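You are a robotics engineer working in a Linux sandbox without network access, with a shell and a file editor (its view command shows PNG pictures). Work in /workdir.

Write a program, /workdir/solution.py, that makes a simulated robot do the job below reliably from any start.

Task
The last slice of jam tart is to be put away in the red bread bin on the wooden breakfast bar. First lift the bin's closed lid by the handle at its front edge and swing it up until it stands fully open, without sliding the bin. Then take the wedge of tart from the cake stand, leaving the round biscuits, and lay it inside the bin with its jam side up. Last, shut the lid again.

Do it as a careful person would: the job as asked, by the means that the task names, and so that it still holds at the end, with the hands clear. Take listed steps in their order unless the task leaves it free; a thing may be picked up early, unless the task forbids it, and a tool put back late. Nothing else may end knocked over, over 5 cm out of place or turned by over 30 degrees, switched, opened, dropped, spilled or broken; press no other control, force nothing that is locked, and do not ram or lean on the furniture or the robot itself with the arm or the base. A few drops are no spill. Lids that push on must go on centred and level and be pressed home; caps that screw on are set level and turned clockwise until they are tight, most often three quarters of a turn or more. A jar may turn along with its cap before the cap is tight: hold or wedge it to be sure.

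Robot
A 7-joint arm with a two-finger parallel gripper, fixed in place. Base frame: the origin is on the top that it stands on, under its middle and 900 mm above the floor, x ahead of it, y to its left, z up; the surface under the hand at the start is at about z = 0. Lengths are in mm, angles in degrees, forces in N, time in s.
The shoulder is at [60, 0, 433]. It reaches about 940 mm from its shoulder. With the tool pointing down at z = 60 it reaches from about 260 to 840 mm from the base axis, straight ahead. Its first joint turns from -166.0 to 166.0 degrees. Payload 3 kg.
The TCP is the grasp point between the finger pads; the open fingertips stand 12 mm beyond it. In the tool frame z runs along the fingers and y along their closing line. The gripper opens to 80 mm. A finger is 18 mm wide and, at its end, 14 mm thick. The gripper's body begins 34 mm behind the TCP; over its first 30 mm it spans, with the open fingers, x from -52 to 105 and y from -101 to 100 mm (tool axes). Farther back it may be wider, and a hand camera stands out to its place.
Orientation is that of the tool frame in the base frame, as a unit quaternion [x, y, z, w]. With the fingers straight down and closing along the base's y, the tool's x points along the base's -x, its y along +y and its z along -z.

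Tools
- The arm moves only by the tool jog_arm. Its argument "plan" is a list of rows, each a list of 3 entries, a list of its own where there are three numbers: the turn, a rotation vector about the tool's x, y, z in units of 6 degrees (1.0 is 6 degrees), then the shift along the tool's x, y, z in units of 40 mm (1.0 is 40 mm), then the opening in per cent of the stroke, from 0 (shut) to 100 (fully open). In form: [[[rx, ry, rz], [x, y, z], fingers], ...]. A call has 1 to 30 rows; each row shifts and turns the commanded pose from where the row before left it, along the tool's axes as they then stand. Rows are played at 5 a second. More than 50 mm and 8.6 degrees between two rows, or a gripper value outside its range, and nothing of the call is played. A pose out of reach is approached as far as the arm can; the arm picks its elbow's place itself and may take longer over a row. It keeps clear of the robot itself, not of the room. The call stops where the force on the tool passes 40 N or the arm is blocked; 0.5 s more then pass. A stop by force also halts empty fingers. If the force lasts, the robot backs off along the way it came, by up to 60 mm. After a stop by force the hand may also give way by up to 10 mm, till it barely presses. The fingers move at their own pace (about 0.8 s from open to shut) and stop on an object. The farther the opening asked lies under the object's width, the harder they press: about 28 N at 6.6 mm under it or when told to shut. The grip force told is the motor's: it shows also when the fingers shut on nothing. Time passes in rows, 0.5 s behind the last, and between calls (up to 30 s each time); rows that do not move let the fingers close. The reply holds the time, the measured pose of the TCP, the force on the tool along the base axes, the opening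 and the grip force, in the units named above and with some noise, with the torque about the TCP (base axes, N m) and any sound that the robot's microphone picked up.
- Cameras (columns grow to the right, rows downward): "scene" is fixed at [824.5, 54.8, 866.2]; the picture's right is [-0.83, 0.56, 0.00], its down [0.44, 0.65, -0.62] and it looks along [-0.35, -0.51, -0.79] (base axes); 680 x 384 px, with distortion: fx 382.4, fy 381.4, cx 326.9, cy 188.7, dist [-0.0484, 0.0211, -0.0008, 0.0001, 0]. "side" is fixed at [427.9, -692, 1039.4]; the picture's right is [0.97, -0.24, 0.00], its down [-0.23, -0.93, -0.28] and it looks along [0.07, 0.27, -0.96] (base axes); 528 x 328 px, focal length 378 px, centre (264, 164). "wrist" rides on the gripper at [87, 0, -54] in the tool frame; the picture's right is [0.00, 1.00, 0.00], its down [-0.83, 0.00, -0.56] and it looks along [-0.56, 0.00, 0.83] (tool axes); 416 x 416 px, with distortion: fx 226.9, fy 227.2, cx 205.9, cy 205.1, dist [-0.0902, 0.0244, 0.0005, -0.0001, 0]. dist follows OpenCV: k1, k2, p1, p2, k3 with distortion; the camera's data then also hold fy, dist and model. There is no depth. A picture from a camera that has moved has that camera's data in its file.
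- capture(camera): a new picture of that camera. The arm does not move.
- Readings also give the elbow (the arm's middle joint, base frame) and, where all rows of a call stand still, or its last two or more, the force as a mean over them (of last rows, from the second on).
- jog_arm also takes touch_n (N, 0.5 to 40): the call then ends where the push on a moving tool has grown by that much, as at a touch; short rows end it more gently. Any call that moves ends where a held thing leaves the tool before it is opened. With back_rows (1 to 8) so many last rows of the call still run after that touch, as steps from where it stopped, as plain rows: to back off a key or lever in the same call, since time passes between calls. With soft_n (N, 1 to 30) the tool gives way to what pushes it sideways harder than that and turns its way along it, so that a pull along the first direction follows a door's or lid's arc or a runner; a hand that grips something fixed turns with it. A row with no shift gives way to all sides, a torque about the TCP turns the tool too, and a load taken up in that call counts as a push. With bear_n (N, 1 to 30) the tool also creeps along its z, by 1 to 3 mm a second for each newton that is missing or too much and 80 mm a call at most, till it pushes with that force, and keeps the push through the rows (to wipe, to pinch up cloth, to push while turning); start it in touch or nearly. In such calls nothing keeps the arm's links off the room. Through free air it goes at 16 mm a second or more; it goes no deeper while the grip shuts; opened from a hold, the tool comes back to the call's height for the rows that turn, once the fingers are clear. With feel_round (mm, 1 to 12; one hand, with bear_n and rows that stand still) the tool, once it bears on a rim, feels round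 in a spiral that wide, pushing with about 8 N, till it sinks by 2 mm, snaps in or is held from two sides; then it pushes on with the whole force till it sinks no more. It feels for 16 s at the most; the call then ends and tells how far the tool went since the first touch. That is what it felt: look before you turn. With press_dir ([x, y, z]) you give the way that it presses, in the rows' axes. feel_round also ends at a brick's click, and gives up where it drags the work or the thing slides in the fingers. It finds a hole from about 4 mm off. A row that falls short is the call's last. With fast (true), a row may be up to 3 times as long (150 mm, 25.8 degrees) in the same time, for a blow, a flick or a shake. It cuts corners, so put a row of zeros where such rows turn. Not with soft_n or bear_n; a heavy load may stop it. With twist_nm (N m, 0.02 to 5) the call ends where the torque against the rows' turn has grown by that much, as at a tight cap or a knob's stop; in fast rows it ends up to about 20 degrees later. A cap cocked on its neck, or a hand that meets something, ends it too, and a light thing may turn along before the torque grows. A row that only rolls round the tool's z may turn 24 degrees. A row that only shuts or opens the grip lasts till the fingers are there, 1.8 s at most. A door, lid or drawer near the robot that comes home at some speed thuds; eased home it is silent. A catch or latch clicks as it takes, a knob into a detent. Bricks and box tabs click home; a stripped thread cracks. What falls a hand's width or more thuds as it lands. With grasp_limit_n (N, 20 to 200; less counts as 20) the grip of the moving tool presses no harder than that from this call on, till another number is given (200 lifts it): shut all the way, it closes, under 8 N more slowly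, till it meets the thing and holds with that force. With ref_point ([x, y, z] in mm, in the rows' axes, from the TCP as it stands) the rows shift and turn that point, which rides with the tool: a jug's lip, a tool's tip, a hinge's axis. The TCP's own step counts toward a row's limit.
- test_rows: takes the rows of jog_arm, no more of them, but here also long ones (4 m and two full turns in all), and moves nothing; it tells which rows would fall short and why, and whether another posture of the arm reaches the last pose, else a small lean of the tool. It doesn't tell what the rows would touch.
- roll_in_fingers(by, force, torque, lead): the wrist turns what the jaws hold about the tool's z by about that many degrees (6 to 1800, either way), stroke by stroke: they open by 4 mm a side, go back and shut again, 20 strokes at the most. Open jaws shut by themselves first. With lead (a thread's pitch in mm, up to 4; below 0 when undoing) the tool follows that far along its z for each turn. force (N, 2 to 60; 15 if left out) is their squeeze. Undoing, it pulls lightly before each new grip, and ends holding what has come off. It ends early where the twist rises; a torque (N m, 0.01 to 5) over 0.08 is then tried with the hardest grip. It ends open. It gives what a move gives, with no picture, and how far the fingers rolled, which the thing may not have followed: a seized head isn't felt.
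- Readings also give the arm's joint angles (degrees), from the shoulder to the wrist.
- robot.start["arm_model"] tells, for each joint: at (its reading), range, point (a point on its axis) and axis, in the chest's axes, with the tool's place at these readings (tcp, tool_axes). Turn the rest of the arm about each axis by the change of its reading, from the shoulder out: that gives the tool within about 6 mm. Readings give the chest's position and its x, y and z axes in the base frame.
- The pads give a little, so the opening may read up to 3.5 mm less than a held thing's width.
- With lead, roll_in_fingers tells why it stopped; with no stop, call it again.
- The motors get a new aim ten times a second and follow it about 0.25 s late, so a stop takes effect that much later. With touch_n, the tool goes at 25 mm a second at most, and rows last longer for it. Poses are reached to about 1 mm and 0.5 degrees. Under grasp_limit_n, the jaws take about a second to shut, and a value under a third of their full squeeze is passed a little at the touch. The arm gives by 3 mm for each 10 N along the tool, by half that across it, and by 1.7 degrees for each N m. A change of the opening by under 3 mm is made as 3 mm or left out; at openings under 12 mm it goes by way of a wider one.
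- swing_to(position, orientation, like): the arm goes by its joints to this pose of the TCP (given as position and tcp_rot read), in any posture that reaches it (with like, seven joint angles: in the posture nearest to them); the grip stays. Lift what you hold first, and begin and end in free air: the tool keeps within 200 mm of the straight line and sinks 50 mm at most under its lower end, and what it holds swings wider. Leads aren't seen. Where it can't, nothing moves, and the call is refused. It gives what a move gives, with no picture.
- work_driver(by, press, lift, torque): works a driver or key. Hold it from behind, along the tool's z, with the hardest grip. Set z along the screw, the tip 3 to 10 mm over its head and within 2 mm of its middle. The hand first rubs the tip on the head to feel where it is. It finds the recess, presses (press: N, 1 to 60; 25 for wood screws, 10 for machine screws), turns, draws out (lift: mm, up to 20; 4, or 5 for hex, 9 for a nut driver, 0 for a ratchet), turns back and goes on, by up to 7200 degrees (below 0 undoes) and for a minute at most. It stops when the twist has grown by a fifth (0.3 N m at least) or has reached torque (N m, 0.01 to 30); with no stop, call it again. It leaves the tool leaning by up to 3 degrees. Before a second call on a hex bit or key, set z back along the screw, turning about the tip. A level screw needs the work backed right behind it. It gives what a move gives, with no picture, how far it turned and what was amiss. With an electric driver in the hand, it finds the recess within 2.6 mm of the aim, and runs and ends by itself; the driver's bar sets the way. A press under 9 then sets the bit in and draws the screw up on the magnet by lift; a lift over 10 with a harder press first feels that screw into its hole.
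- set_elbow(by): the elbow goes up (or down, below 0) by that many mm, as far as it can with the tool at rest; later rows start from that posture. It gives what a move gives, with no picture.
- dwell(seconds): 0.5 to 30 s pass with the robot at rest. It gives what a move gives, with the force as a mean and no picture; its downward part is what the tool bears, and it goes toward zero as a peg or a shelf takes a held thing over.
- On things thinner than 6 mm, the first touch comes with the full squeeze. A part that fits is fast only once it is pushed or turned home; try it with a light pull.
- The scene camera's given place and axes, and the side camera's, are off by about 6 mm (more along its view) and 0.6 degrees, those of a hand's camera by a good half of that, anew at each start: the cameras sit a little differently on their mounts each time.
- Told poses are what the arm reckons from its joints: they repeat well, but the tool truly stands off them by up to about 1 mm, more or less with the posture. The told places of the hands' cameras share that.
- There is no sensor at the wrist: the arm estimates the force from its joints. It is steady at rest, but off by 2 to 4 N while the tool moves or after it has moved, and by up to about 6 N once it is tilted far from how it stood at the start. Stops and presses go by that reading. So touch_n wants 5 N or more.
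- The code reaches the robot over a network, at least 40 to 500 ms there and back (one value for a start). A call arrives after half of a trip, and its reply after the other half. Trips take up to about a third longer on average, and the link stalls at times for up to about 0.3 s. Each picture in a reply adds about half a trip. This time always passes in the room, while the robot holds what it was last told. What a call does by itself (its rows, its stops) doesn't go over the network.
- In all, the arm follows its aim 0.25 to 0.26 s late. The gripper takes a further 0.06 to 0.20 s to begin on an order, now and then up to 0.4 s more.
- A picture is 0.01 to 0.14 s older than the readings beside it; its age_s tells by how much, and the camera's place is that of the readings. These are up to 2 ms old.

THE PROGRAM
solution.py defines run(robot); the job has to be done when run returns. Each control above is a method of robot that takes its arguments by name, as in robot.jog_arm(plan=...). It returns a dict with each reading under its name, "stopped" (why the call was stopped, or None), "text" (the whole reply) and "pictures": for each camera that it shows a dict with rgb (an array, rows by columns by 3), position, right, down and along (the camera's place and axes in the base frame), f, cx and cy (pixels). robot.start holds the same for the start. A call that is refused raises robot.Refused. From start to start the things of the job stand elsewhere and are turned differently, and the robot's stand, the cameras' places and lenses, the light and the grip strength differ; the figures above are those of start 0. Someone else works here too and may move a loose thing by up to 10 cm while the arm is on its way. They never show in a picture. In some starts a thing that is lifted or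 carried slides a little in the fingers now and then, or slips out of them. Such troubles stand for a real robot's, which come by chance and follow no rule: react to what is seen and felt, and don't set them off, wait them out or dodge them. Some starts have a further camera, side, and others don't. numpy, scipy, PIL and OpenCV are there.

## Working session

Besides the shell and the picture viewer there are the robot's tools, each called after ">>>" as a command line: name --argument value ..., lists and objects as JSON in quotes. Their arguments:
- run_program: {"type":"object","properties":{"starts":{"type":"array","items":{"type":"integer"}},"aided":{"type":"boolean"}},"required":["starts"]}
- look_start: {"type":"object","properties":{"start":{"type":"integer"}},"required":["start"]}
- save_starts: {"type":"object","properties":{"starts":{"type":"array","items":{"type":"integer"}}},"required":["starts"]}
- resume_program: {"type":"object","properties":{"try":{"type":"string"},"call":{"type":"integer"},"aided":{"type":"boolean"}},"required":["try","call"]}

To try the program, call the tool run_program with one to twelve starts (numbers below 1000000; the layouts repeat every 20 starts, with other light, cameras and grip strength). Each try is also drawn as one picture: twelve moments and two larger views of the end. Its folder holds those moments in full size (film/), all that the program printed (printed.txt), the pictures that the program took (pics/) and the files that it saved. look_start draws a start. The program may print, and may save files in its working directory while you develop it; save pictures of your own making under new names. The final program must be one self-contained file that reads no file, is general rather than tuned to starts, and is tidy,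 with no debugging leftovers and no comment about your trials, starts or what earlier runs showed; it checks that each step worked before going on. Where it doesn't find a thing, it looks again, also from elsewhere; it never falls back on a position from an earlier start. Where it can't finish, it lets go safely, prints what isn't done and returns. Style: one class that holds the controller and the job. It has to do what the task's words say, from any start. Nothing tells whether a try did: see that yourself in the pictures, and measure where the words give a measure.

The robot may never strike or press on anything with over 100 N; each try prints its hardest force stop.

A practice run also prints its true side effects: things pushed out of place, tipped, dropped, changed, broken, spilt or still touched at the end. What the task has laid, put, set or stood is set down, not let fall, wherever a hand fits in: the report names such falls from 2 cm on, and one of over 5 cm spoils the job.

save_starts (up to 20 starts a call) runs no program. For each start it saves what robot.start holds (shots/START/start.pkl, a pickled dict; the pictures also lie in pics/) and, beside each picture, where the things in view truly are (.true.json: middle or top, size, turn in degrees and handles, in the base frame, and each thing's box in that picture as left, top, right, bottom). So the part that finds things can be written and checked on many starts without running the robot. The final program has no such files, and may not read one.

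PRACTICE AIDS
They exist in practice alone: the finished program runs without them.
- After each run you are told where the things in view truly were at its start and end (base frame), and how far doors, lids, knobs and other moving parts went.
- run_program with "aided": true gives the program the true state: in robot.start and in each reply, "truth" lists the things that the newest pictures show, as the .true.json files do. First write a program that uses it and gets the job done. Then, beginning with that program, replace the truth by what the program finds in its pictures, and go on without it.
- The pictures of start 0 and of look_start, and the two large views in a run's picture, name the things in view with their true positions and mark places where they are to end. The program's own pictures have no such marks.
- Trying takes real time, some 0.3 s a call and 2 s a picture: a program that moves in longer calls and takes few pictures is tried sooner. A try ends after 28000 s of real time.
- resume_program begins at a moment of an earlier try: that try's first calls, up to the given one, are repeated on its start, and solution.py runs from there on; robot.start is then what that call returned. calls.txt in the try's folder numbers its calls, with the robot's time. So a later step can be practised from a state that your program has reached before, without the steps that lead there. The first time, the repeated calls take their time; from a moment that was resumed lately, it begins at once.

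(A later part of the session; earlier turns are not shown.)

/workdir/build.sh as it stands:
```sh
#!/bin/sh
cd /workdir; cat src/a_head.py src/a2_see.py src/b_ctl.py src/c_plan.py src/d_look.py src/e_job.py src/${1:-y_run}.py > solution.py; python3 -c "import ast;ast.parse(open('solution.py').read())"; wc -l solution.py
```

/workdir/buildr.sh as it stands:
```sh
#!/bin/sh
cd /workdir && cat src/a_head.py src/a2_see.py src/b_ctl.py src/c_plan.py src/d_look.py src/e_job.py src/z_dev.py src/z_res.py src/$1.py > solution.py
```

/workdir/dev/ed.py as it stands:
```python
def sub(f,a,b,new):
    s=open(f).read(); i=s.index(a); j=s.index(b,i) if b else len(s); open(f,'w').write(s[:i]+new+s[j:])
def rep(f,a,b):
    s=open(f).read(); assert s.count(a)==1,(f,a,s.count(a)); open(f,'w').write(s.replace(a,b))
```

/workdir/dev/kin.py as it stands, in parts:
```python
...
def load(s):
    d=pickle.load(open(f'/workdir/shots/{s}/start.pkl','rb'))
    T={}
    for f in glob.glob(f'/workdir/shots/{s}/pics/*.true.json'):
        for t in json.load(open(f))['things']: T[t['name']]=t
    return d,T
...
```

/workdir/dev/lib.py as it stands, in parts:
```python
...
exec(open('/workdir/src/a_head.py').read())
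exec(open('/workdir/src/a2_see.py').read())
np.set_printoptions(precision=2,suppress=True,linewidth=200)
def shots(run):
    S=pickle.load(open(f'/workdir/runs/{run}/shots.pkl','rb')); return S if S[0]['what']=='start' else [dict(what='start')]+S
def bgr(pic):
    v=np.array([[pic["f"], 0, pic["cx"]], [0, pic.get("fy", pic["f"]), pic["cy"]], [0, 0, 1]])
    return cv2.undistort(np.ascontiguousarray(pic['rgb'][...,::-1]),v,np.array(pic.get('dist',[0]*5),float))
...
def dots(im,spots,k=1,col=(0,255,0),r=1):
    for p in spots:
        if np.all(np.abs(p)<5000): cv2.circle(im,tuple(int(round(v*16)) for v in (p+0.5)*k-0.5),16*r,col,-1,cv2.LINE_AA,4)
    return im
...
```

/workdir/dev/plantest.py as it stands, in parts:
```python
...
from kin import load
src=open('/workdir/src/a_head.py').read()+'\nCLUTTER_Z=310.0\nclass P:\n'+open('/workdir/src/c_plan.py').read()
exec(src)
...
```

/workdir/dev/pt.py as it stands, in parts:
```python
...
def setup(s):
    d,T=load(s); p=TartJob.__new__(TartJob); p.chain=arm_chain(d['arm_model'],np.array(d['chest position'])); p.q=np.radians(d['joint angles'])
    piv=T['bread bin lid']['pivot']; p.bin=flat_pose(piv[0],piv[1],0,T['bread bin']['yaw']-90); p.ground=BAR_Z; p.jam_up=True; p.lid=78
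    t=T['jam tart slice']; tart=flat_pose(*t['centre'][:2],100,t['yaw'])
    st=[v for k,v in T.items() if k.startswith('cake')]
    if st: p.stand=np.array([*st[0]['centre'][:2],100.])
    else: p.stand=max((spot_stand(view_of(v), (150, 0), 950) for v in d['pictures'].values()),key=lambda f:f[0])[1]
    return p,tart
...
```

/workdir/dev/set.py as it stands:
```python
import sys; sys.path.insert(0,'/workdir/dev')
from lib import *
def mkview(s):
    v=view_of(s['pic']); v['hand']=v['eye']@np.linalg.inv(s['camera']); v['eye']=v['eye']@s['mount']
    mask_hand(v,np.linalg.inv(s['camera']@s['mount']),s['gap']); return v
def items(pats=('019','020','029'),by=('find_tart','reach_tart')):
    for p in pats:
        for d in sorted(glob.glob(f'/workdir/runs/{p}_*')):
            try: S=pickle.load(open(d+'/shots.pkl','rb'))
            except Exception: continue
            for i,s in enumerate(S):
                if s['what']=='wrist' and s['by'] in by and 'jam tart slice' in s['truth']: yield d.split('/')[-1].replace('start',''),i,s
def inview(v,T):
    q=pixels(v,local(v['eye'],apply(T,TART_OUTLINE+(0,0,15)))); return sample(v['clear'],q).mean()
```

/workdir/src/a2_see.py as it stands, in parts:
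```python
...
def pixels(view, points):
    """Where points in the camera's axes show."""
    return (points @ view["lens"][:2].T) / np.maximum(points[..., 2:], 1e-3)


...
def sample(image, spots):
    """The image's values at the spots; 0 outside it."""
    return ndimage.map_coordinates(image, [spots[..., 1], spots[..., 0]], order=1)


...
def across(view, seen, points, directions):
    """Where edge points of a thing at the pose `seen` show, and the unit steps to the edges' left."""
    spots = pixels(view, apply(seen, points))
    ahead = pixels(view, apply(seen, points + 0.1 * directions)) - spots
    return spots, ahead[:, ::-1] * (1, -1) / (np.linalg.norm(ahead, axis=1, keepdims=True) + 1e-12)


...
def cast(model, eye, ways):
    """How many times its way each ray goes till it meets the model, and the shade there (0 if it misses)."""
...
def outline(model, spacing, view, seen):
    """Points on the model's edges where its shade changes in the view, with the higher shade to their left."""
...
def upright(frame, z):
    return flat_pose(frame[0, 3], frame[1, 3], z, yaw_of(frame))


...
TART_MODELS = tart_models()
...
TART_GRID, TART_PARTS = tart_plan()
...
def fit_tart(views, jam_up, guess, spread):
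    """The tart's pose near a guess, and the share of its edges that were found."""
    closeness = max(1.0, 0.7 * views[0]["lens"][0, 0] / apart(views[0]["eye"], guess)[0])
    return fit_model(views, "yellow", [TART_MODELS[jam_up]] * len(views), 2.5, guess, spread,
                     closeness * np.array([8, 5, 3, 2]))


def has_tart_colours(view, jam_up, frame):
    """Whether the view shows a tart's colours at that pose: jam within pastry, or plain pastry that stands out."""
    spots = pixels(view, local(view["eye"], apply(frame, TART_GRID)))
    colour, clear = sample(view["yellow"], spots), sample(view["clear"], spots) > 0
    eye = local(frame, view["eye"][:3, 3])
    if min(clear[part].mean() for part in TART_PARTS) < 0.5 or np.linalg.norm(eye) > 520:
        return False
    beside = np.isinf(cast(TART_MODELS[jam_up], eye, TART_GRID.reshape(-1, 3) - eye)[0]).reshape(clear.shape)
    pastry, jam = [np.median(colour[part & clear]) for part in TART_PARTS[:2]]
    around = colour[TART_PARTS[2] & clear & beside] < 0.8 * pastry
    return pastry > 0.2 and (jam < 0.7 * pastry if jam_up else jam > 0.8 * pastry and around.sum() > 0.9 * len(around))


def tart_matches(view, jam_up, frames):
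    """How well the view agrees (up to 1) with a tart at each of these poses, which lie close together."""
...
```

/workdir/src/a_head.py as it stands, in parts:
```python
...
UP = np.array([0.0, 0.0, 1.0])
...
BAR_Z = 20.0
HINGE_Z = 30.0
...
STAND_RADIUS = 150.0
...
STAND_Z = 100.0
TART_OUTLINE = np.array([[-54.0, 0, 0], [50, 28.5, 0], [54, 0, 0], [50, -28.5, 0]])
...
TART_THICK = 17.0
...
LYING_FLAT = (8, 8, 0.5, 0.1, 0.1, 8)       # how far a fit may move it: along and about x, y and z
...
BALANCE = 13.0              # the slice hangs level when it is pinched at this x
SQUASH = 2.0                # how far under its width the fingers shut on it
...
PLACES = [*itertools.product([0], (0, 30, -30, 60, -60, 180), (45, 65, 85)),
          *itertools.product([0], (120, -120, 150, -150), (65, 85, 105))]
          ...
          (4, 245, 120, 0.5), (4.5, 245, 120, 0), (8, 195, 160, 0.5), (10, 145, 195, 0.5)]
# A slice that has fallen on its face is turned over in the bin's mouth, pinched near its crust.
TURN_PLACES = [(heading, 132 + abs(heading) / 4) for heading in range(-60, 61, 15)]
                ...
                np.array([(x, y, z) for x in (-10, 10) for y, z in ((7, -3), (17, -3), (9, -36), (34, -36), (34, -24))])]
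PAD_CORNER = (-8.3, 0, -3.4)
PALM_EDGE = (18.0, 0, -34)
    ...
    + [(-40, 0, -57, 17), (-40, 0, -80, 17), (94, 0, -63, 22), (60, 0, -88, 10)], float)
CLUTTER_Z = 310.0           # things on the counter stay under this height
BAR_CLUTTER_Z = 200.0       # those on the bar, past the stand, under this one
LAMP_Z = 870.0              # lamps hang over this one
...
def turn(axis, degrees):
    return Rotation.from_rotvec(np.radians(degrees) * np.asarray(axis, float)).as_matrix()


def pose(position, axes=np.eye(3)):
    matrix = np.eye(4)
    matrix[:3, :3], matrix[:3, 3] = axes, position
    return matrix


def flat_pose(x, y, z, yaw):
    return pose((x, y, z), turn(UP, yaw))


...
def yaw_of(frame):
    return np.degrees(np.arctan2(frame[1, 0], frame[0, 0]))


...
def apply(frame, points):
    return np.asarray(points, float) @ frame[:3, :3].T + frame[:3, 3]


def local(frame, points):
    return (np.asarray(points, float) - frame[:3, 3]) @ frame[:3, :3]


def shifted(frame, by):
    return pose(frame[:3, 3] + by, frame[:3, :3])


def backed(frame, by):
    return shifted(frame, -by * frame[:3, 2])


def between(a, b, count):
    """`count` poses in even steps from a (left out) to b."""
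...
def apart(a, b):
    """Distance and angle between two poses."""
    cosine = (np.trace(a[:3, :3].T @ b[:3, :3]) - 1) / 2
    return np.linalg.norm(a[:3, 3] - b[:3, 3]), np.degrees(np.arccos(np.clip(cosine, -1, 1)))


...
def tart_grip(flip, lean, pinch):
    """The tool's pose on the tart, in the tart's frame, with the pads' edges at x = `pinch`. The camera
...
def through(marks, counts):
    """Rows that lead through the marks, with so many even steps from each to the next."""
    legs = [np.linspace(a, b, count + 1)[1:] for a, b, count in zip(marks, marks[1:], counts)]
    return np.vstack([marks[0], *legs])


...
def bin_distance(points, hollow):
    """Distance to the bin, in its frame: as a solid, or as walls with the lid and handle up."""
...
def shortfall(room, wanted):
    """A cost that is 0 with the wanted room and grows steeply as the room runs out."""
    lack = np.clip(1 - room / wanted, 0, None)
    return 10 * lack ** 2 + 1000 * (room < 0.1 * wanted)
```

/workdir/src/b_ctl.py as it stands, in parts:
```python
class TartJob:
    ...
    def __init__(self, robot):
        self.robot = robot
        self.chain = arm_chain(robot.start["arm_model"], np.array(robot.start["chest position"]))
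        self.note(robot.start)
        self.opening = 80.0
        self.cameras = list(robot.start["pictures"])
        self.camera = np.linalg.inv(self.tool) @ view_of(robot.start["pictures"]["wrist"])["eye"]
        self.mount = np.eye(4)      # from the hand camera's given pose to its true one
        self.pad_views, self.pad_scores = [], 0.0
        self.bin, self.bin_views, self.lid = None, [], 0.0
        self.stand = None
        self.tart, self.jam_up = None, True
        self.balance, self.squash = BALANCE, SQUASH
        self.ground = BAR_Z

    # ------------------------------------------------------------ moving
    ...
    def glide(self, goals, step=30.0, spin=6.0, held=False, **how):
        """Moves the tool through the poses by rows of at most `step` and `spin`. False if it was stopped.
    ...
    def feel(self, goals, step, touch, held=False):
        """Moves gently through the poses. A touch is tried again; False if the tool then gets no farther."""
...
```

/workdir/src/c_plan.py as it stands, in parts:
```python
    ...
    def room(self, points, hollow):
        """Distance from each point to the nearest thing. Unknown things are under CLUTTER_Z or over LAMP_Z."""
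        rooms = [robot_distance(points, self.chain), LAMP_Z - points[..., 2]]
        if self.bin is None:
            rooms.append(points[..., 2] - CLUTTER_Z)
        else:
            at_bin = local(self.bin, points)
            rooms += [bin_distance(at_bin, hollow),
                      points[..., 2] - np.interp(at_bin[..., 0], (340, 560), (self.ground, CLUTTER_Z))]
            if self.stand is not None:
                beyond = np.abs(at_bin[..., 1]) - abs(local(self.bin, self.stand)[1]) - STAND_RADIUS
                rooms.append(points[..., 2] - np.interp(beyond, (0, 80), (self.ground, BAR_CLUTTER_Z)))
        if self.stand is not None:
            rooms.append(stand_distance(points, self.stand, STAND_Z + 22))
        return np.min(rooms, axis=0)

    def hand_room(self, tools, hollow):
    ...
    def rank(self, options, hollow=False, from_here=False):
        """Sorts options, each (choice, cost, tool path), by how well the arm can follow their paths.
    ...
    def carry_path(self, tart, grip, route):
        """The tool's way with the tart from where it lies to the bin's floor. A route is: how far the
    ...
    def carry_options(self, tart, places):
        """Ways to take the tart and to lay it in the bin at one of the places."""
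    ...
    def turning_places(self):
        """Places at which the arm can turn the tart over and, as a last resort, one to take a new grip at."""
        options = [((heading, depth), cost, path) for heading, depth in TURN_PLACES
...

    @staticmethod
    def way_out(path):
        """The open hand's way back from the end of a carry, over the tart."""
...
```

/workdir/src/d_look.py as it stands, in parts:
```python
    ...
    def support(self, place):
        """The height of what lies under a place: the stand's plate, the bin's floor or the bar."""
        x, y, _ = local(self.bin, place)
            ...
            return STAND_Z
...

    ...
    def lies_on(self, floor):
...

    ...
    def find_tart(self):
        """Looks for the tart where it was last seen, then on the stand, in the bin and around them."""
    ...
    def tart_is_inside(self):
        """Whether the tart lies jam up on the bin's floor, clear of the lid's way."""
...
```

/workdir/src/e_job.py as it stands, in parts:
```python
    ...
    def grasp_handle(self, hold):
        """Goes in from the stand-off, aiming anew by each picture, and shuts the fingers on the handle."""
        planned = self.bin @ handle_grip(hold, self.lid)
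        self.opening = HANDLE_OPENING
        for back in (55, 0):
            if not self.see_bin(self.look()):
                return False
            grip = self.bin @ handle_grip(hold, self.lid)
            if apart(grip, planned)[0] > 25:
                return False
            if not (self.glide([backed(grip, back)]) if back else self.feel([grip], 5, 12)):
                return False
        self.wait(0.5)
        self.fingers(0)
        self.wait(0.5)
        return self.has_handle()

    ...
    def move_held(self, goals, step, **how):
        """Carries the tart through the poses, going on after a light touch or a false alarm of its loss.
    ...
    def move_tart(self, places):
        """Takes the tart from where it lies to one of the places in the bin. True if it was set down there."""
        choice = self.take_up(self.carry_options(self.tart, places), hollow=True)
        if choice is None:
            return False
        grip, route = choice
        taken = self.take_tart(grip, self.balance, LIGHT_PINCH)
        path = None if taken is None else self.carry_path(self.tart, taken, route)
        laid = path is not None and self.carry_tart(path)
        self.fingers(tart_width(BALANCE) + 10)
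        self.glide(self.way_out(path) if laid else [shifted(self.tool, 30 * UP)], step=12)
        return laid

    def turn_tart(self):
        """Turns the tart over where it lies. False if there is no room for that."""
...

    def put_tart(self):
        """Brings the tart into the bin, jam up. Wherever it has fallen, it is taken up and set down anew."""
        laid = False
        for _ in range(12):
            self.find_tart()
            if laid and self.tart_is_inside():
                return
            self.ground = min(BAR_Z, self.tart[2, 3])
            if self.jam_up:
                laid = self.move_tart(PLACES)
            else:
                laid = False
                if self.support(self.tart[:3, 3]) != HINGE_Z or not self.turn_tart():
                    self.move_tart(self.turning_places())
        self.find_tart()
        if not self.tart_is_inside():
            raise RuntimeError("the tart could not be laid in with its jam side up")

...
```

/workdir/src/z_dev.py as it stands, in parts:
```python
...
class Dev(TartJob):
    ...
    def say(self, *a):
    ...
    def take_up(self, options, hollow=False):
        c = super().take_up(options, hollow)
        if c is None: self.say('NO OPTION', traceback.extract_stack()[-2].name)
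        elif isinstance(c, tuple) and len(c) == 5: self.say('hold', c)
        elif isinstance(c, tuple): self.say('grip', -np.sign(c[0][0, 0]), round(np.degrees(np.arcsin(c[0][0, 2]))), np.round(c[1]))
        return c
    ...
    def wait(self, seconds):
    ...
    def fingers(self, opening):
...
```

View /workdir/runs/039_start121/film.png

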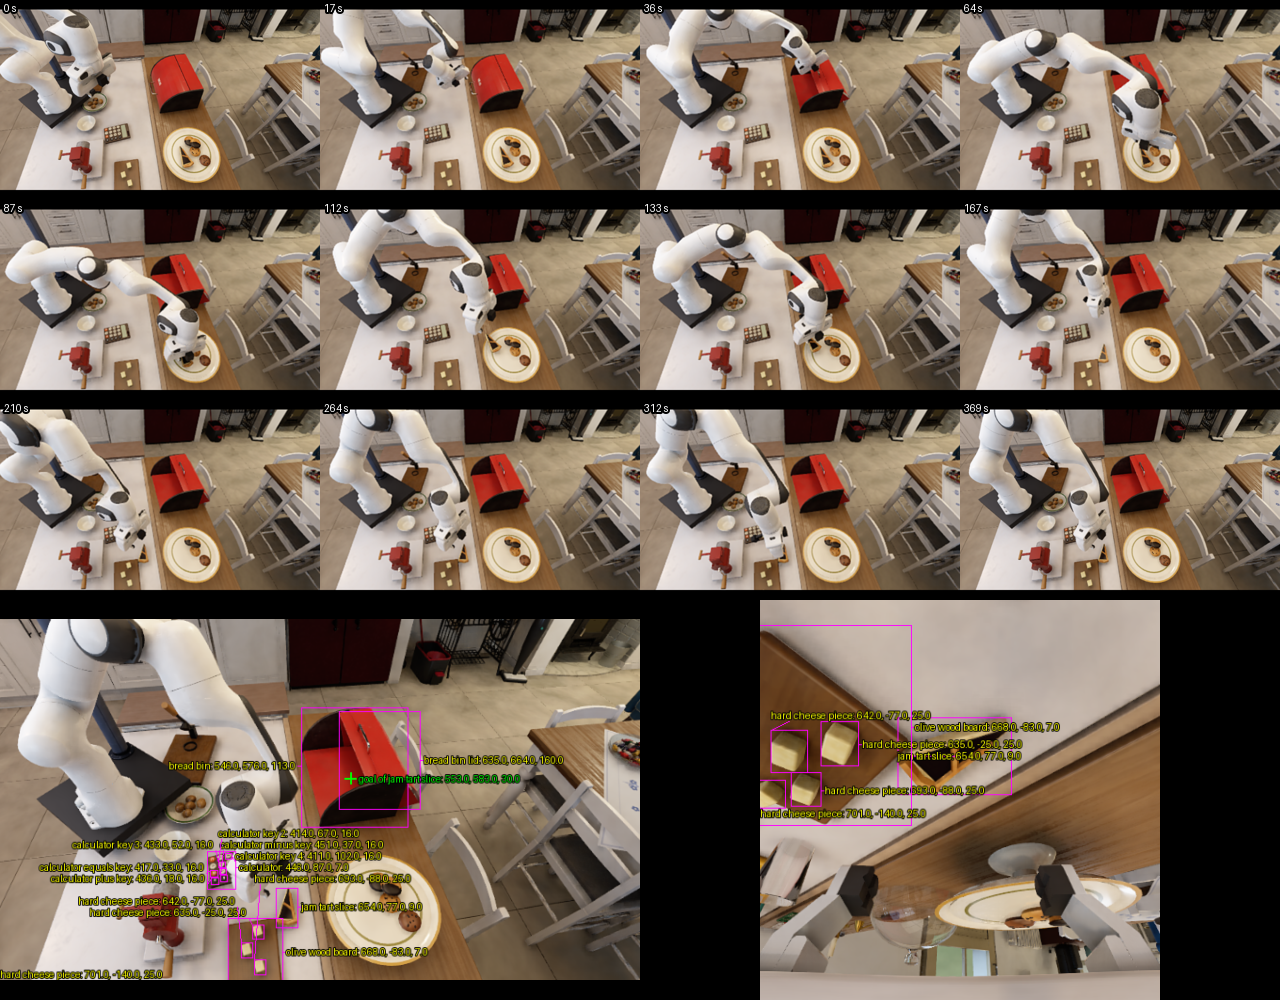

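```bash
cd /workdir/dev; cat ev13.py; sed -n '/#1[5-9] tart/p;/#2[0-9] tart/p;/#3[0-2] tart/p' ../runs/039_start123/log.txt | cut -c1-110; python3 ev13.py 039:123:19 039:123:20 039:123:32
```

```text
from set import *
ims=[]
for a in sys.argv[1:]:
    r,st,i=a.split(':'); s=pickle.load(open(f'/workdir/runs/{r}_start{st}/shots.pkl','rb'))[int(i)]; v=mkview(s)
    up=s['truth']['jam tart slice']['tilt']<90
    T=tartpose(s)@(SK if up else flat_pose(0,-1.55,0,1.9)); seen=np.linalg.inv(v['eye'])@T; k=2
    P,D=outline(TART_MODELS[up],2.5,v,seen); sp,n=across(v,seen,P,D); off,st_=find_edges(v['yellow'],sp,n,6)
    im=cv2.resize(bgr(s['pic']),None,fx=k,fy=k,interpolation=cv2.INTER_CUBIC); dots(im,sp,k,(255,128,0)); dots(im,sp+off[:,None]*n,k,(0,255,0))
    ims.append(im[20:700,270:570])
cv2.imwrite('/tmp/v.png',np.hstack(ims))
103 #15 tart True sh 0.68 up d [47.5  7.9  0.   2.3] err [5.7 0.4 4.5 2.2]
123 #18 tart True sh 0.93 up d [-0.4 -0.6  0.  -0.3] err [-3.   0.1  1.  -0.5]
125 #19 tart True sh 0.86 up d [-0.2 -0.   0.   0.2] err [-3.2  0.1  1.1 -0.3]
127 #20 tart False
140 #21 tart True sh 0.97 up d [ 0.6  1.  -0.  -0.3] err [-2.6  1.1  0.9 -0.7]
158 #24 tart True sh 0.94 up d [-0.3 -0.8  0.  -0.3] err [-3.1  0.1  1.  -0.5]
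160 #25 tart True sh 0.9 up d [-0.3  0.4  0.   0.2] err [-3.3  0.5  1.1 -0.3]
162 #26 tart False
175 #27 tart True sh 0.97 up d [ 0.9  0.6  0.  -0.3] err [-2.4  1.   0.8 -0.7]
193 #30 tart True sh 0.92 up d [ 0.4 -0.5  0.  -0.3] err [-2.6  0.1  0.3 -0.6]
195 #31 tart True sh 0.91 up d [-0.4  0.1  0.   0.2] err [-3.   0.2  0.5 -0.4]
197 #32 tart True sh 0.82 up d [-1.5 -0.2  0.   0.3] err [-4.4  0.   0.9 -0.1]
```

```bash
cd /workdir/dev; cat > ev15.py <<'EOF'
from set import *
ims=[]
for a in sys.argv[1:]:
    r,st,i=a.split(':'); s=pickle.load(open(f'/workdir/runs/{r}_start{st}/shots.pkl','rb'))[int(i)]; view=mkview(s); up=s['jam_up']
    frame,sh=fit_tart([view],up,s['tart'],LYING_FLAT)
    spots = pixels(view, local(view["eye"], apply(frame, TART_GRID)))
    colour, clear = sample(view["yellow"], spots), sample(view["clear"], spots) > 0
    print(a,round(sh,2),has_tart_colours(view,up,frame),[round(clear[p].mean(),2) for p in TART_PARTS],[round(float(np.median(colour[p&clear])),2) for p in TART_PARTS],round(float(tart_matches(view,up,[frame,shifted(frame,np.array([9,9,0])),shifted(frame,np.array([-9,-9,0]))])[0]),2))
    seen=np.linalg.inv(view['eye'])@frame; P,D=outline(TART_MODELS[up],2.5,view,seen); sp,n=across(view,seen,P,D)
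    im=bgr(s['pic']); dots(im,sp[::2],1,(255,128,0)); ims.append(im)
cv2.imwrite('/tmp/v.png',np.hstack(ims))
EOF
python3 ev15.py 039:123:19 039:123:20 039:123:32
```

```text
039:123:19 0.86 True [np.float64(1.0), np.float64(1.0), np.float64(1.0)] [0.24, 0.01, 0.11] 0.85
039:123:20 0.81 False [np.float64(1.0), np.float64(1.0), np.float64(0.88)] [0.18, 0.01, 0.09] 0.86
039:123:32 0.81 True [np.float64(1.0), np.float64(1.0), np.float64(0.88)] [0.22, 0.01, 0.11] 0.84
```

View /tmp/v.png

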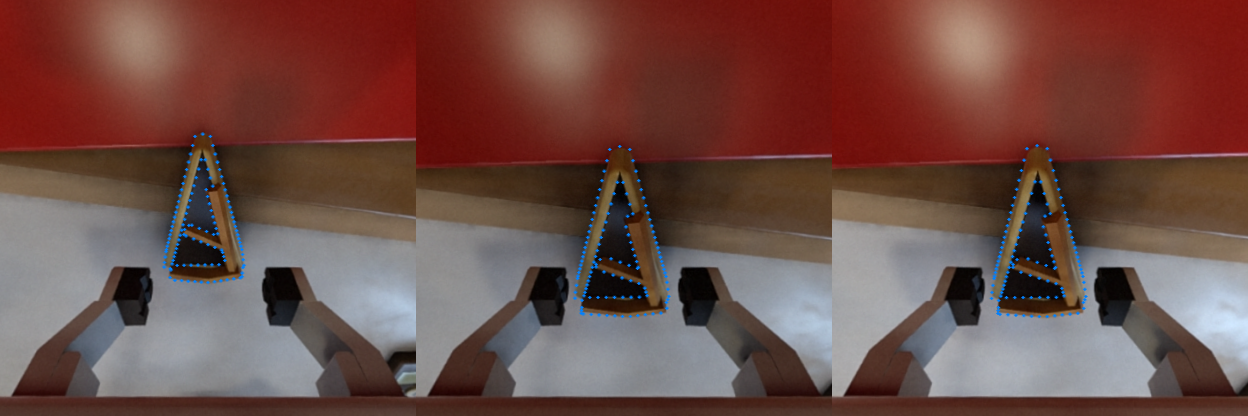

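```bash
cd /workdir; cat > /tmp/e1.py <<'EOF'
exec(open('dev/ed.py').read())
rep('src/a2_see.py','''    around = colour[TART_PARTS[2] & clear & beside] < 0.8 * pastry
    return pastry > 0.2 and (jam < 0.7 * pastry if jam_up else jam > 0.8 * pastry and around.sum() > 0.9 * len(around))
''','''    if jam_up:
        return pastry > 0.1 and jam < min(0.7 * pastry, pastry - 0.08)
    beside = np.isinf(cast(TART_MODELS[jam_up], eye, TART_GRID.reshape(-1, 3) - eye)[0]).reshape(clear.shape)
    around = colour[TART_PARTS[2] & clear & beside] < 0.8 * pastry
    return pastry > 0.15 and jam > 0.8 * pastry and around.sum() > 0.9 * len(around)
''')
rep('src/a2_see.py','''        return False
    beside = np.isinf(cast(TART_MODELS[jam_up], eye, TART_GRID.reshape(-1, 3) - eye)[0]).reshape(clear.shape)
''','''        return False
''')
rep('src/b_ctl.py','        self.ground = BAR_Z\n','')
sub('src/c_plan.py','            at_bin = local(self.bin, points)\n','        if self.stand is not None:\n            rooms.append(stand_distance','''            at_bin = local(self.bin, points)
            out, _, ground = (0, 0, BAR_Z) if self.tart is None else local(self.bin, self.tart[:3, 3])
            clear, ground = max(CLEAR_X, out + 125), min(ground, BAR_Z)
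            rooms += [bin_distance(at_bin, hollow),
                      points[..., 2] - np.interp(at_bin[..., 0], (clear, max(clear + 60, 560)), (ground, CLUTTER_Z))]
            if self.stand is not None:
                beyond = np.abs(at_bin[..., 1]) - abs(local(self.bin, self.stand)[1]) - STAND_RADIUS
                beyond = np.minimum(beyond, CLEAR_X - at_bin[..., 0])
                rooms.append(points[..., 2] - np.interp(beyond, (0, 80), (ground, BAR_CLUTTER_Z)))
''')
rep('src/a_head.py','CLUTTER_Z = 310.0           # things on the counter stay under this height\n','CLEAR_X = 340.0             # the counter is bare up to here in the bin\'s frame, and round a fallen tart\nCLUTTER_Z = 310.0           # things on it stay under this height\n')
rep('src/c_plan.py','''    @staticmethod
    def way_out''','''    def rake_options(self, tart, liked):
        """Ways to slide the tart into the open with the shut fingers, best in the bin's direction `liked`."""
        middle = apply(tart, (BALANCE, 0, 0))
        rim = apply(tart, through([*TART_OUTLINE, TART_OUTLINE[0]], (12, 3, 3, 12)))
        options = []
        for bearing, length in itertools.product(range(-75, 76, 15), (35, 60, 85, 110)):
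            start = flat_pose(*middle[:2], middle[2] + 1.5, yaw_of(self.bin) + bearing)
            way, (ahead, aside, _) = start[:3, 0], local(start, rim).T
            end = middle + length * way
            openness = min(bin_distance(local(self.bin, (*end[:2], 190)), True), self.room(np.append(end[:2], 115), True))
            scraping = bin_distance(local(self.bin, rim + np.linspace(15, length, 6)[:, None, None] * way), True).min()
            cost = abs(bearing - liked) / 15 + length / 30 - openness / 5 + shortfall(scraping, 10.0)
            for flip, lean in RAKE_GRIPS:
                behind = start @ tart_grip(flip, lean, ahead[np.abs(aside) < 24].min() - 10)
                last = shifted(behind, (length + 10) * way)
                path = [backed(shifted(behind, 25 * UP), 70), shifted(behind, 25 * UP), behind, last,
                        shifted(last, 25 * UP - 10 * way)]
                walls = bin_distance(local(self.bin, np.array(path)[:, :3, 3]), True).min() - 18
                options.append((path, cost + abs(lean) / 25 + shortfall(walls, 10.0), path))
        return options

    @staticmethod
    def way_out''')
rep('src/a_head.py','# A slice that has fallen on its face','RAKE_GRIPS = [(1, 0), (-1, 0), (1, -32), (-1, 32), (1, -48)]\n# A slice that has fallen on its face')
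rep('src/e_job.py','''        """Takes the tart from where it lies to one of the places in the bin. True if it was set down there."""
        choice = self.take_up(self.carry_options(self.tart, places), hollow=True)
        if choice is None:
            return False
''','''        """Takes the tart from where it lies to one of the places in the bin. True if it was set down there."""
        choice = self.take_up(self.carry_options(self.tart, places), hollow=True)
        if choice is None:
            self.rake_tart()
            return False
''')
sub('src/e_job.py','    def put_tart(self):','        self.find_tart()\n        if not self.tart_is_inside','''    def rake_tart(self):
        """Slides a fallen tart that the fingers can't get round into the open, each time in another direction."""
        if self.support(self.tart[:3, 3]) == STAND_Z:
            return
        path = self.take_up(self.rake_options(self.tart, next(self.rake_bearings)), hollow=True)
        if path is not None:
            self.fingers(4)
            there = self.feel(path[1:3], 4, 8)
            self.glide(path[4:] if there and self.feel(path[3:4], 4, 6) else [shifted(self.tool, 20 * UP)], step=10)

    def put_tart(self):
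        """Brings the tart into the bin, jam up. Wherever it has fallen, it is taken up and set down anew."""
        laid, found = False, []
        for _ in range(14):
            self.find_tart()
            if laid and self.tart_is_inside():
                return
            laid, found = False, found + [self.tart]
            if len(found) > 2 and max(apart(found[-3], self.tart)) < 4 and not self.lies_on(STAND_Z):
                self.rake_tart()
                found = []
            elif self.jam_up:
                laid = self.move_tart(PLACES)
            elif self.support(self.tart[:3, 3]) != HINGE_Z or not self.turn_tart():
                self.move_tart(self.turning_places())
''')
rep('src/b_ctl.py','        self.balance, self.squash = BALANCE, SQUASH\n','        self.balance, self.squash = BALANCE, SQUASH\n        self.rake_bearings = itertools.cycle((0, 60, -60))\n')
rep('src/z_dev.py',"        elif isinstance(c, tuple) and len(c) == 5","        elif isinstance(c, list): self.say('rake', local(self.bin, c[2][:3, 3]), local(self.bin, c[3][:3, 3]), 'lean', round(np.degrees(np.arccos(-c[2][2, 2]))))\n        elif isinstance(c, tuple) and len(c) == 5")
rep('dev/pt.py','p.ground=BAR_Z;','p.tart=None;')
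EOF
python3 /tmp/e1.py; grep -n "ground" src/[b-e]*.py; cd dev; cat ev10.py; cat > pt9.py <<'EOF'
from pt import *
rng=np.random.default_rng(int(sys.argv[1]))
def Z(p,c): return p.support(np.array([*c[:2],20])) if local(p.bin,c)[0]<215 else 0
for s in range(int(sys.argv[1]),20,2):
    p,tart=setup(s); p.balance=13; p.tart=tart
    (grip,route),_=p.rank(p.carry_options(tart,PLACES),True)[0]
    way=np.array(p.carry_path(tart,np.eye(4),route)); W=local(p.bin,way[:,:3,3])
    out=[]
    for k in range(3,14):
        if p.support(way[k,:3,3])==STAND_Z: continue
        c=way[k,:3,3]+rng.normal(0,25,3); c[2]=20
        T=flat_pose(*c[:2],Z(p,c),rng.uniform(0,360))
        if bin_distance(local(p.bin,apply(T,TART_OUTLINE+(0,0,15))),True).min()<0: continue
        b=local(p.bin,c); o=''
        for liked in (0,60,-60,0):
            p.tart=T
            if p.rank(p.carry_options(T,PLACES),True): o+='.'; break
            r=p.rank(p.rake_options(T,liked),True)
            if not r: break
            P=r[0][0]; d=P[3][:3,3]-P[2][:3,3]; e=T[:3,3]+d*(1-10/np.linalg.norm(d)); T=flat_pose(*e[:2],Z(p,e),yaw_of(T)+rng.normal(0,15)); o+='r'
        out.append(o if o.endswith('.') else o+f'X({b[0]:.0f},{b[1]:.0f},r{np.linalg.norm(c[:2]-p.stand[:2]):.0f})')
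    print(s,*out,flush=True)
EOF
(OMP_NUM_THREADS=1 python3 pt9.py 0 > /tmp/a.txt 2>&1 & OMP_NUM_THREADS=1 python3 pt9.py 1 > /tmp/b.txt 2>&1; wait); cat /tmp/a.txt /tmp/b.txt
```

```text
src/c_plan.py:10:            out, _, ground = (0, 0, BAR_Z) if self.tart is None else local(self.bin, self.tart[:3, 3])
src/c_plan.py:11:            clear, ground = max(CLEAR_X, out + 125), min(ground, BAR_Z)
src/c_plan.py:13:                      points[..., 2] - np.interp(at_bin[..., 0], (clear, max(clear + 60, 560)), (ground, CLUTTER_Z))]
src/c_plan.py:17:                rooms.append(points[..., 2] - np.interp(beyond, (0, 80), (ground, BAR_CLUTTER_Z)))
from set import *
exec(''.join(open(f'/workdir/src/{n}.py').read() for n in ('b_ctl','c_plan','d_look','e_job')))
pats=sys.argv[1].split(','); n=0; E=[]; t0=time.time()
for name,i,s in items(pats,by=('find_tart','reach_tart','study_bin','measure_tart')):
    t=s['truth']['jam tart slice']; v=mkview(s); up=t['tilt']<90
    T=tartpose(s)@(SK if up else flat_pose(0,-1.55,0,1.9)); vis=inview(v,T)
    if s['tool'][2,3]<T[2,3]+25 or s['stand'] is None: continue
    j=TartJob.__new__(TartJob); j.bin,j.stand,j.jam_up=s['bin'],s['stand'],s.get('jam_up',True); j.tart=s['tart']
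    ok=j.see_tart(v); n+=1
    if ok: e=err(j.tart,T); E.append(abs(e))
    if (not ok and vis>0.7 and not (s['by']=='study_bin' and i>8)) or (ok and (abs(e).max()>4 or j.jam_up!=up)):
        print(name,i,s['by'],'vis',vis,'tilt',t['tilt'],ok,*((j.jam_up,e,round(fit_tart([v],j.jam_up,j.tart,(2,2,.5,.1,.1,2))[1],2)) if ok else ()))
print(n,len(E),np.percentile(E,[50,90],axis=0),time.time()-t0)
0 X(266,251,r165) . X(273,211,r202) . . . . . .
2 X(239,281,r181) X(221,227,r213) . . . . . . . .
4 X(189,334,r157) X(232,328,r192) . . . . . . . . X(97,13,r446)
6 X(205,293,r180) r. . . . . . r. . r.
8 X(149,326,r188) . . . . . . . . . X(108,-5,r488)
10 . X(230,320,r182) . X(224,232,r245) . . . . . .
12 X(144,320,r144) . r. . . . r. . . . .
14 X(164,358,r134) X(218,318,r197) r. . . . . . . . .
16 X(196,335,r107) X(221,245,r187) . . . . . . . .
18 X(234,292,r197) . . . . . . . . r.
1 X(167,391,r140) . . . . . . . . . .
3 X(242,308,r179) X(237,263,r214) . . . . . . . .
5 X(150,405,r134) . . . . . r. . . . .
7 X(240,310,r202) . . . . . . . . r.
9 X(171,341,r144) r. X(216,274,r220) r. . . . . . . .
11 X(246,309,r160) X(268,241,r221) . . . rrrrX(290,75,r369) . rrrrX(223,28,r388) . rrrrX(177,-15,r420)
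13 X(197,317,r136) . . . . . . . . r.
15 X(209,327,r162) . . . . . . . . .
17 X(211,330,r163) X(232,257,r231) . . . . . . . .
19 X(277,231,r205) r. . . . . . . .
```

```bash
cd /workdir; cat > /tmp/e1.py <<'EOF'
exec(open('dev/ed.py').read())
sub('src/c_plan.py','    def rake_options(','    @staticmethod\n    def way_out','''    def rake_options(self, tart, liked):
        """Ways to slide the tart into the open with the shut fingers, best in the bin's direction `liked`."""
        middle = apply(tart, (BALANCE, 0, 0))
        rim = apply(tart, through([*TART_OUTLINE, TART_OUTLINE[0]], (12, 3, 3, 12)))
        hands = [flat_pose(0, 0, 2, yaw) @ tart_grip(1, lean, 0) for yaw in range(0, 360, 30) for lean in RAKE_LEANS]
        options = []
        for bearing, length in itertools.product(range(-75, 76, 15), (40, 75, 110)):
            start = flat_pose(*middle, yaw_of(self.bin) + bearing)
            way, (ahead, aside, _) = start[:3, 0], local(start, rim).T
            end = (middle + length * way) * (1, 1, 0)
            openness = self.room(end + np.outer((115, 190), UP), True).min()
            scraping = bin_distance(local(self.bin, rim + np.linspace(15, length, 6)[:, None, None] * way), True).min()
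            cost = abs(bearing - liked) / 15 + length / 30 - openness / 5 + shortfall(scraping, 10.0)
            for hand in hands if cost < 900 else ():
                tips = apply(hand, SHUT_FINGERS)
                back = ahead[np.abs(aside) < 24].min() - tips[tips[:, 2] < TART_THICK + 3, 0].max() - 6
                behind = start @ shifted(hand, (back, -hand[1, 3], 0))
                last = shifted(behind, (length + 6) * way)
                path = np.array([backed(shifted(behind, 25 * UP), 70), shifted(behind, 25 * UP), behind, last,
                                 shifted(last, 25 * UP - 10 * way)])
                walls = bin_distance(local(self.bin, path[:, :3, 3]), True).min() - 20
                options.append((list(path), cost + 5 * (1 + hand[2, 2]) + shortfall(walls, 10.0), path))
        return options

''')
rep('src/a_head.py','RAKE_GRIPS = [(1, 0), (-1, 0), (1, -32), (-1, 32), (1, -48)]\n','RAKE_LEANS = (0, 25, -25, -50)\n')
rep('src/a_head.py','PAD_CORNER =','SHUT_FINGERS = np.array(list(itertools.product((-9, 9), (-16, 16), range(-12, 13, 4))))\nPAD_CORNER =')
EOF
python3 /tmp/e1.py; cd dev; (OMP_NUM_THREADS=1 python3 pt9.py 0 > /tmp/a.txt 2>&1 & OMP_NUM_THREADS=1 python3 pt9.py 1 > /tmp/b.txt 2>&1; wait); cat /tmp/a.txt /tmp/b.txt; python3 ev10.py 020,029,035,039
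```

```text
0 rX(266,251,r165) r. r. . . . . . .
2 rr. X(224,250,r195) r. . . . . . . .
4 X(220,375,r153) X(191,301,r186) r. . . . . . . . .
6 X(223,306,r182) . . . . . . . rr. rr.
8 X(150,381,r148) . . . . . . . . . r.
10 X(219,327,r169) . . . . . . . . .
12 rr. X(171,281,r192) . . . . . . . . .
14 X(127,318,r113) . . . . . . . . . .
16 X(221,300,r148) . . . . . . . . .
18 X(236,341,r161) . . . . . . r. . r.
1 X(167,391,r140) . . . . . . . . . .
3 X(242,308,r179) rrX(237,263,r214) . . . . . . . .
5 rr. . . . . . . . . r. .
7 rX(223,321,r183) . . . . . . . . .
9 X(169,341,r142) r. . . . . . . . . .
11 X(240,312,r153) rX(241,267,r184) . r. rr. rrrrX(259,89,r343) rrrrX(235,62,r359) rrrrX(212,25,r388) rrrrX(219,18,r396) r.
13 r. rX(239,277,r194) . . . . . . . .
15 X(234,316,r189) r. . . . . . . . .
17 rX(223,344,r163) . . . . . . . . .
19 r. . rr. . . . . . .
020_7 17 find_tart vis 1.0 tilt 180 True False [ -2.69  -7.55 -20.     0.31] 0.88
020_7 26 find_tart vis 0.75 tilt 180 False
029_13 22 find_tart vis 1.0 tilt 0 False
029_13 25 find_tart vis 0.75 tilt 0 False
029_3 15 find_tart vis 1.0 tilt 172 False
029_3 17 find_tart vis 1.0 tilt 172 True False [ 3.2  -1.43 10.    0.07] 0.94
029_3 20 find_tart vis 1.0 tilt 172 True False [-3.15 -3.15 10.    0.24] 0.73
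029_3 21 find_tart vis 1.0 tilt 172 False
029_3 23 find_tart vis 1.0 tilt 172 True False [ 2.57 -0.91 10.    0.33] 0.88
039_121 16 reach_tart vis 1.0 tilt 5 True True [-1.28 -0.76  6.15 -0.2 ] 0.93
039_121 17 reach_tart vis 1.0 tilt 5 True True [-1.35 -0.67  6.16 -0.22] 0.91
039_121 18 reach_tart vis 1.0 tilt 5 True True [-1.73 -0.66  6.19 -0.06] 0.89
039_123 15 find_tart vis 1.0 tilt 19 True True [ 5.75  0.37 23.    2.24] 0.68
039_123 16 measure_tart vis 1.0 tilt 19 False
039_123 17 measure_tart vis 1.0 tilt 19 False
039_123 18 reach_tart vis 1.0 tilt 19 True True [-3.01  0.11 19.53 -0.52] 0.93
039_123 19 reach_tart vis 1.0 tilt 19 True True [-3.19  0.09 19.59 -0.31] 0.86
039_123 20 reach_tart vis 1.0 tilt 19 True True [-4.2  -0.07 19.92 -0.13] 0.8
039_123 21 find_tart vis 1.0 tilt 19 True True [-2.6   1.06 19.45 -0.67] 0.97
039_123 22 measure_tart vis 1.0 tilt 19 True True [-2.75  0.72 19.47 -0.3 ] 0.95
039_123 23 measure_tart vis 1.0 tilt 19 True True [-2.49  0.6  19.38 -0.15] 0.93
039_123 24 reach_tart vis 1.0 tilt 19 True True [-3.07  0.05 19.45 -0.52] 0.94
039_123 25 reach_tart vis 1.0 tilt 19 True True [-3.31  0.48 19.56 -0.32] 0.9
039_123 26 reach_tart vis 1.0 tilt 19 True True [-3.83  0.15 19.72 -0.21] 0.85
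039_123 27 find_tart vis 1.0 tilt 19 True True [-2.45  1.04 19.31 -0.66] 0.97
039_123 28 measure_tart vis 1.0 tilt 19 True True [-3.04  0.67 19.48 -0.36] 0.96
039_123 29 measure_tart vis 1.0 tilt 19 True True [-2.53  0.42 19.3  -0.1 ] 0.95
039_123 30 reach_tart vis 1.0 tilt 19 True True [-2.61  0.07 18.83 -0.62] 0.92
039_123 31 reach_tart vis 1.0 tilt 19 True True [-3.    0.22 18.97 -0.44] 0.91
039_123 32 reach_tart vis 1.0 tilt 19 True True [-4.44  0.04 19.44 -0.11] 0.82
388 312 [[0.71 0.5  0.   0.36]
 [2.22 1.32 0.   0.76]] 190.04140281677246
```

```bash
cd /workdir; cat > src/r4.py <<'EOF'
class Drop(Dev):
    drops = 0
    def carry_tart(self, path):
        if self.drops >= 1: return super().carry_tart(path)
        self.drops += 1
        rng = np.random.default_rng(int(abs(self.mount[0, 3]) * 1e6)); k = rng.uniform(3, 8); i = int(k)
        taken = np.linalg.inv(path[0]) @ self.tart
        goals = path[1:i + 1] + [between(path[i], path[i + 1], 10)[int((k - i) * 10)]]
        self.glide(goals[:1], step=4); self.move_held(goals[1:], 12)
        self.glide([self.tool @ pose((0, 0, 0), turn((0, 1, 0), rng.uniform(-25, 25)))], spin=3)
        self.say('rake-free DROP at', local(self.bin, self.tool[:3, 3]), 'r', round(np.linalg.norm(self.tool[:2, 3] - self.stand[:2])))
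        self.fingers(self.gap + 3.2); self.wait(1)
        self.tart = upright(self.tool @ taken, self.support(self.tool[:3, 3]))
        return False
    def move_lid(self, end):
        if end == 0: raise RuntimeError('Done: in')
        return super().move_lid(end)
def run(robot):
    job = Drop(robot)
    try: job.run()
    finally: pickle.dump(job.shots, open('shots.pkl', 'wb'))
EOF
./buildr.sh r4
```

```text
(no output)
```

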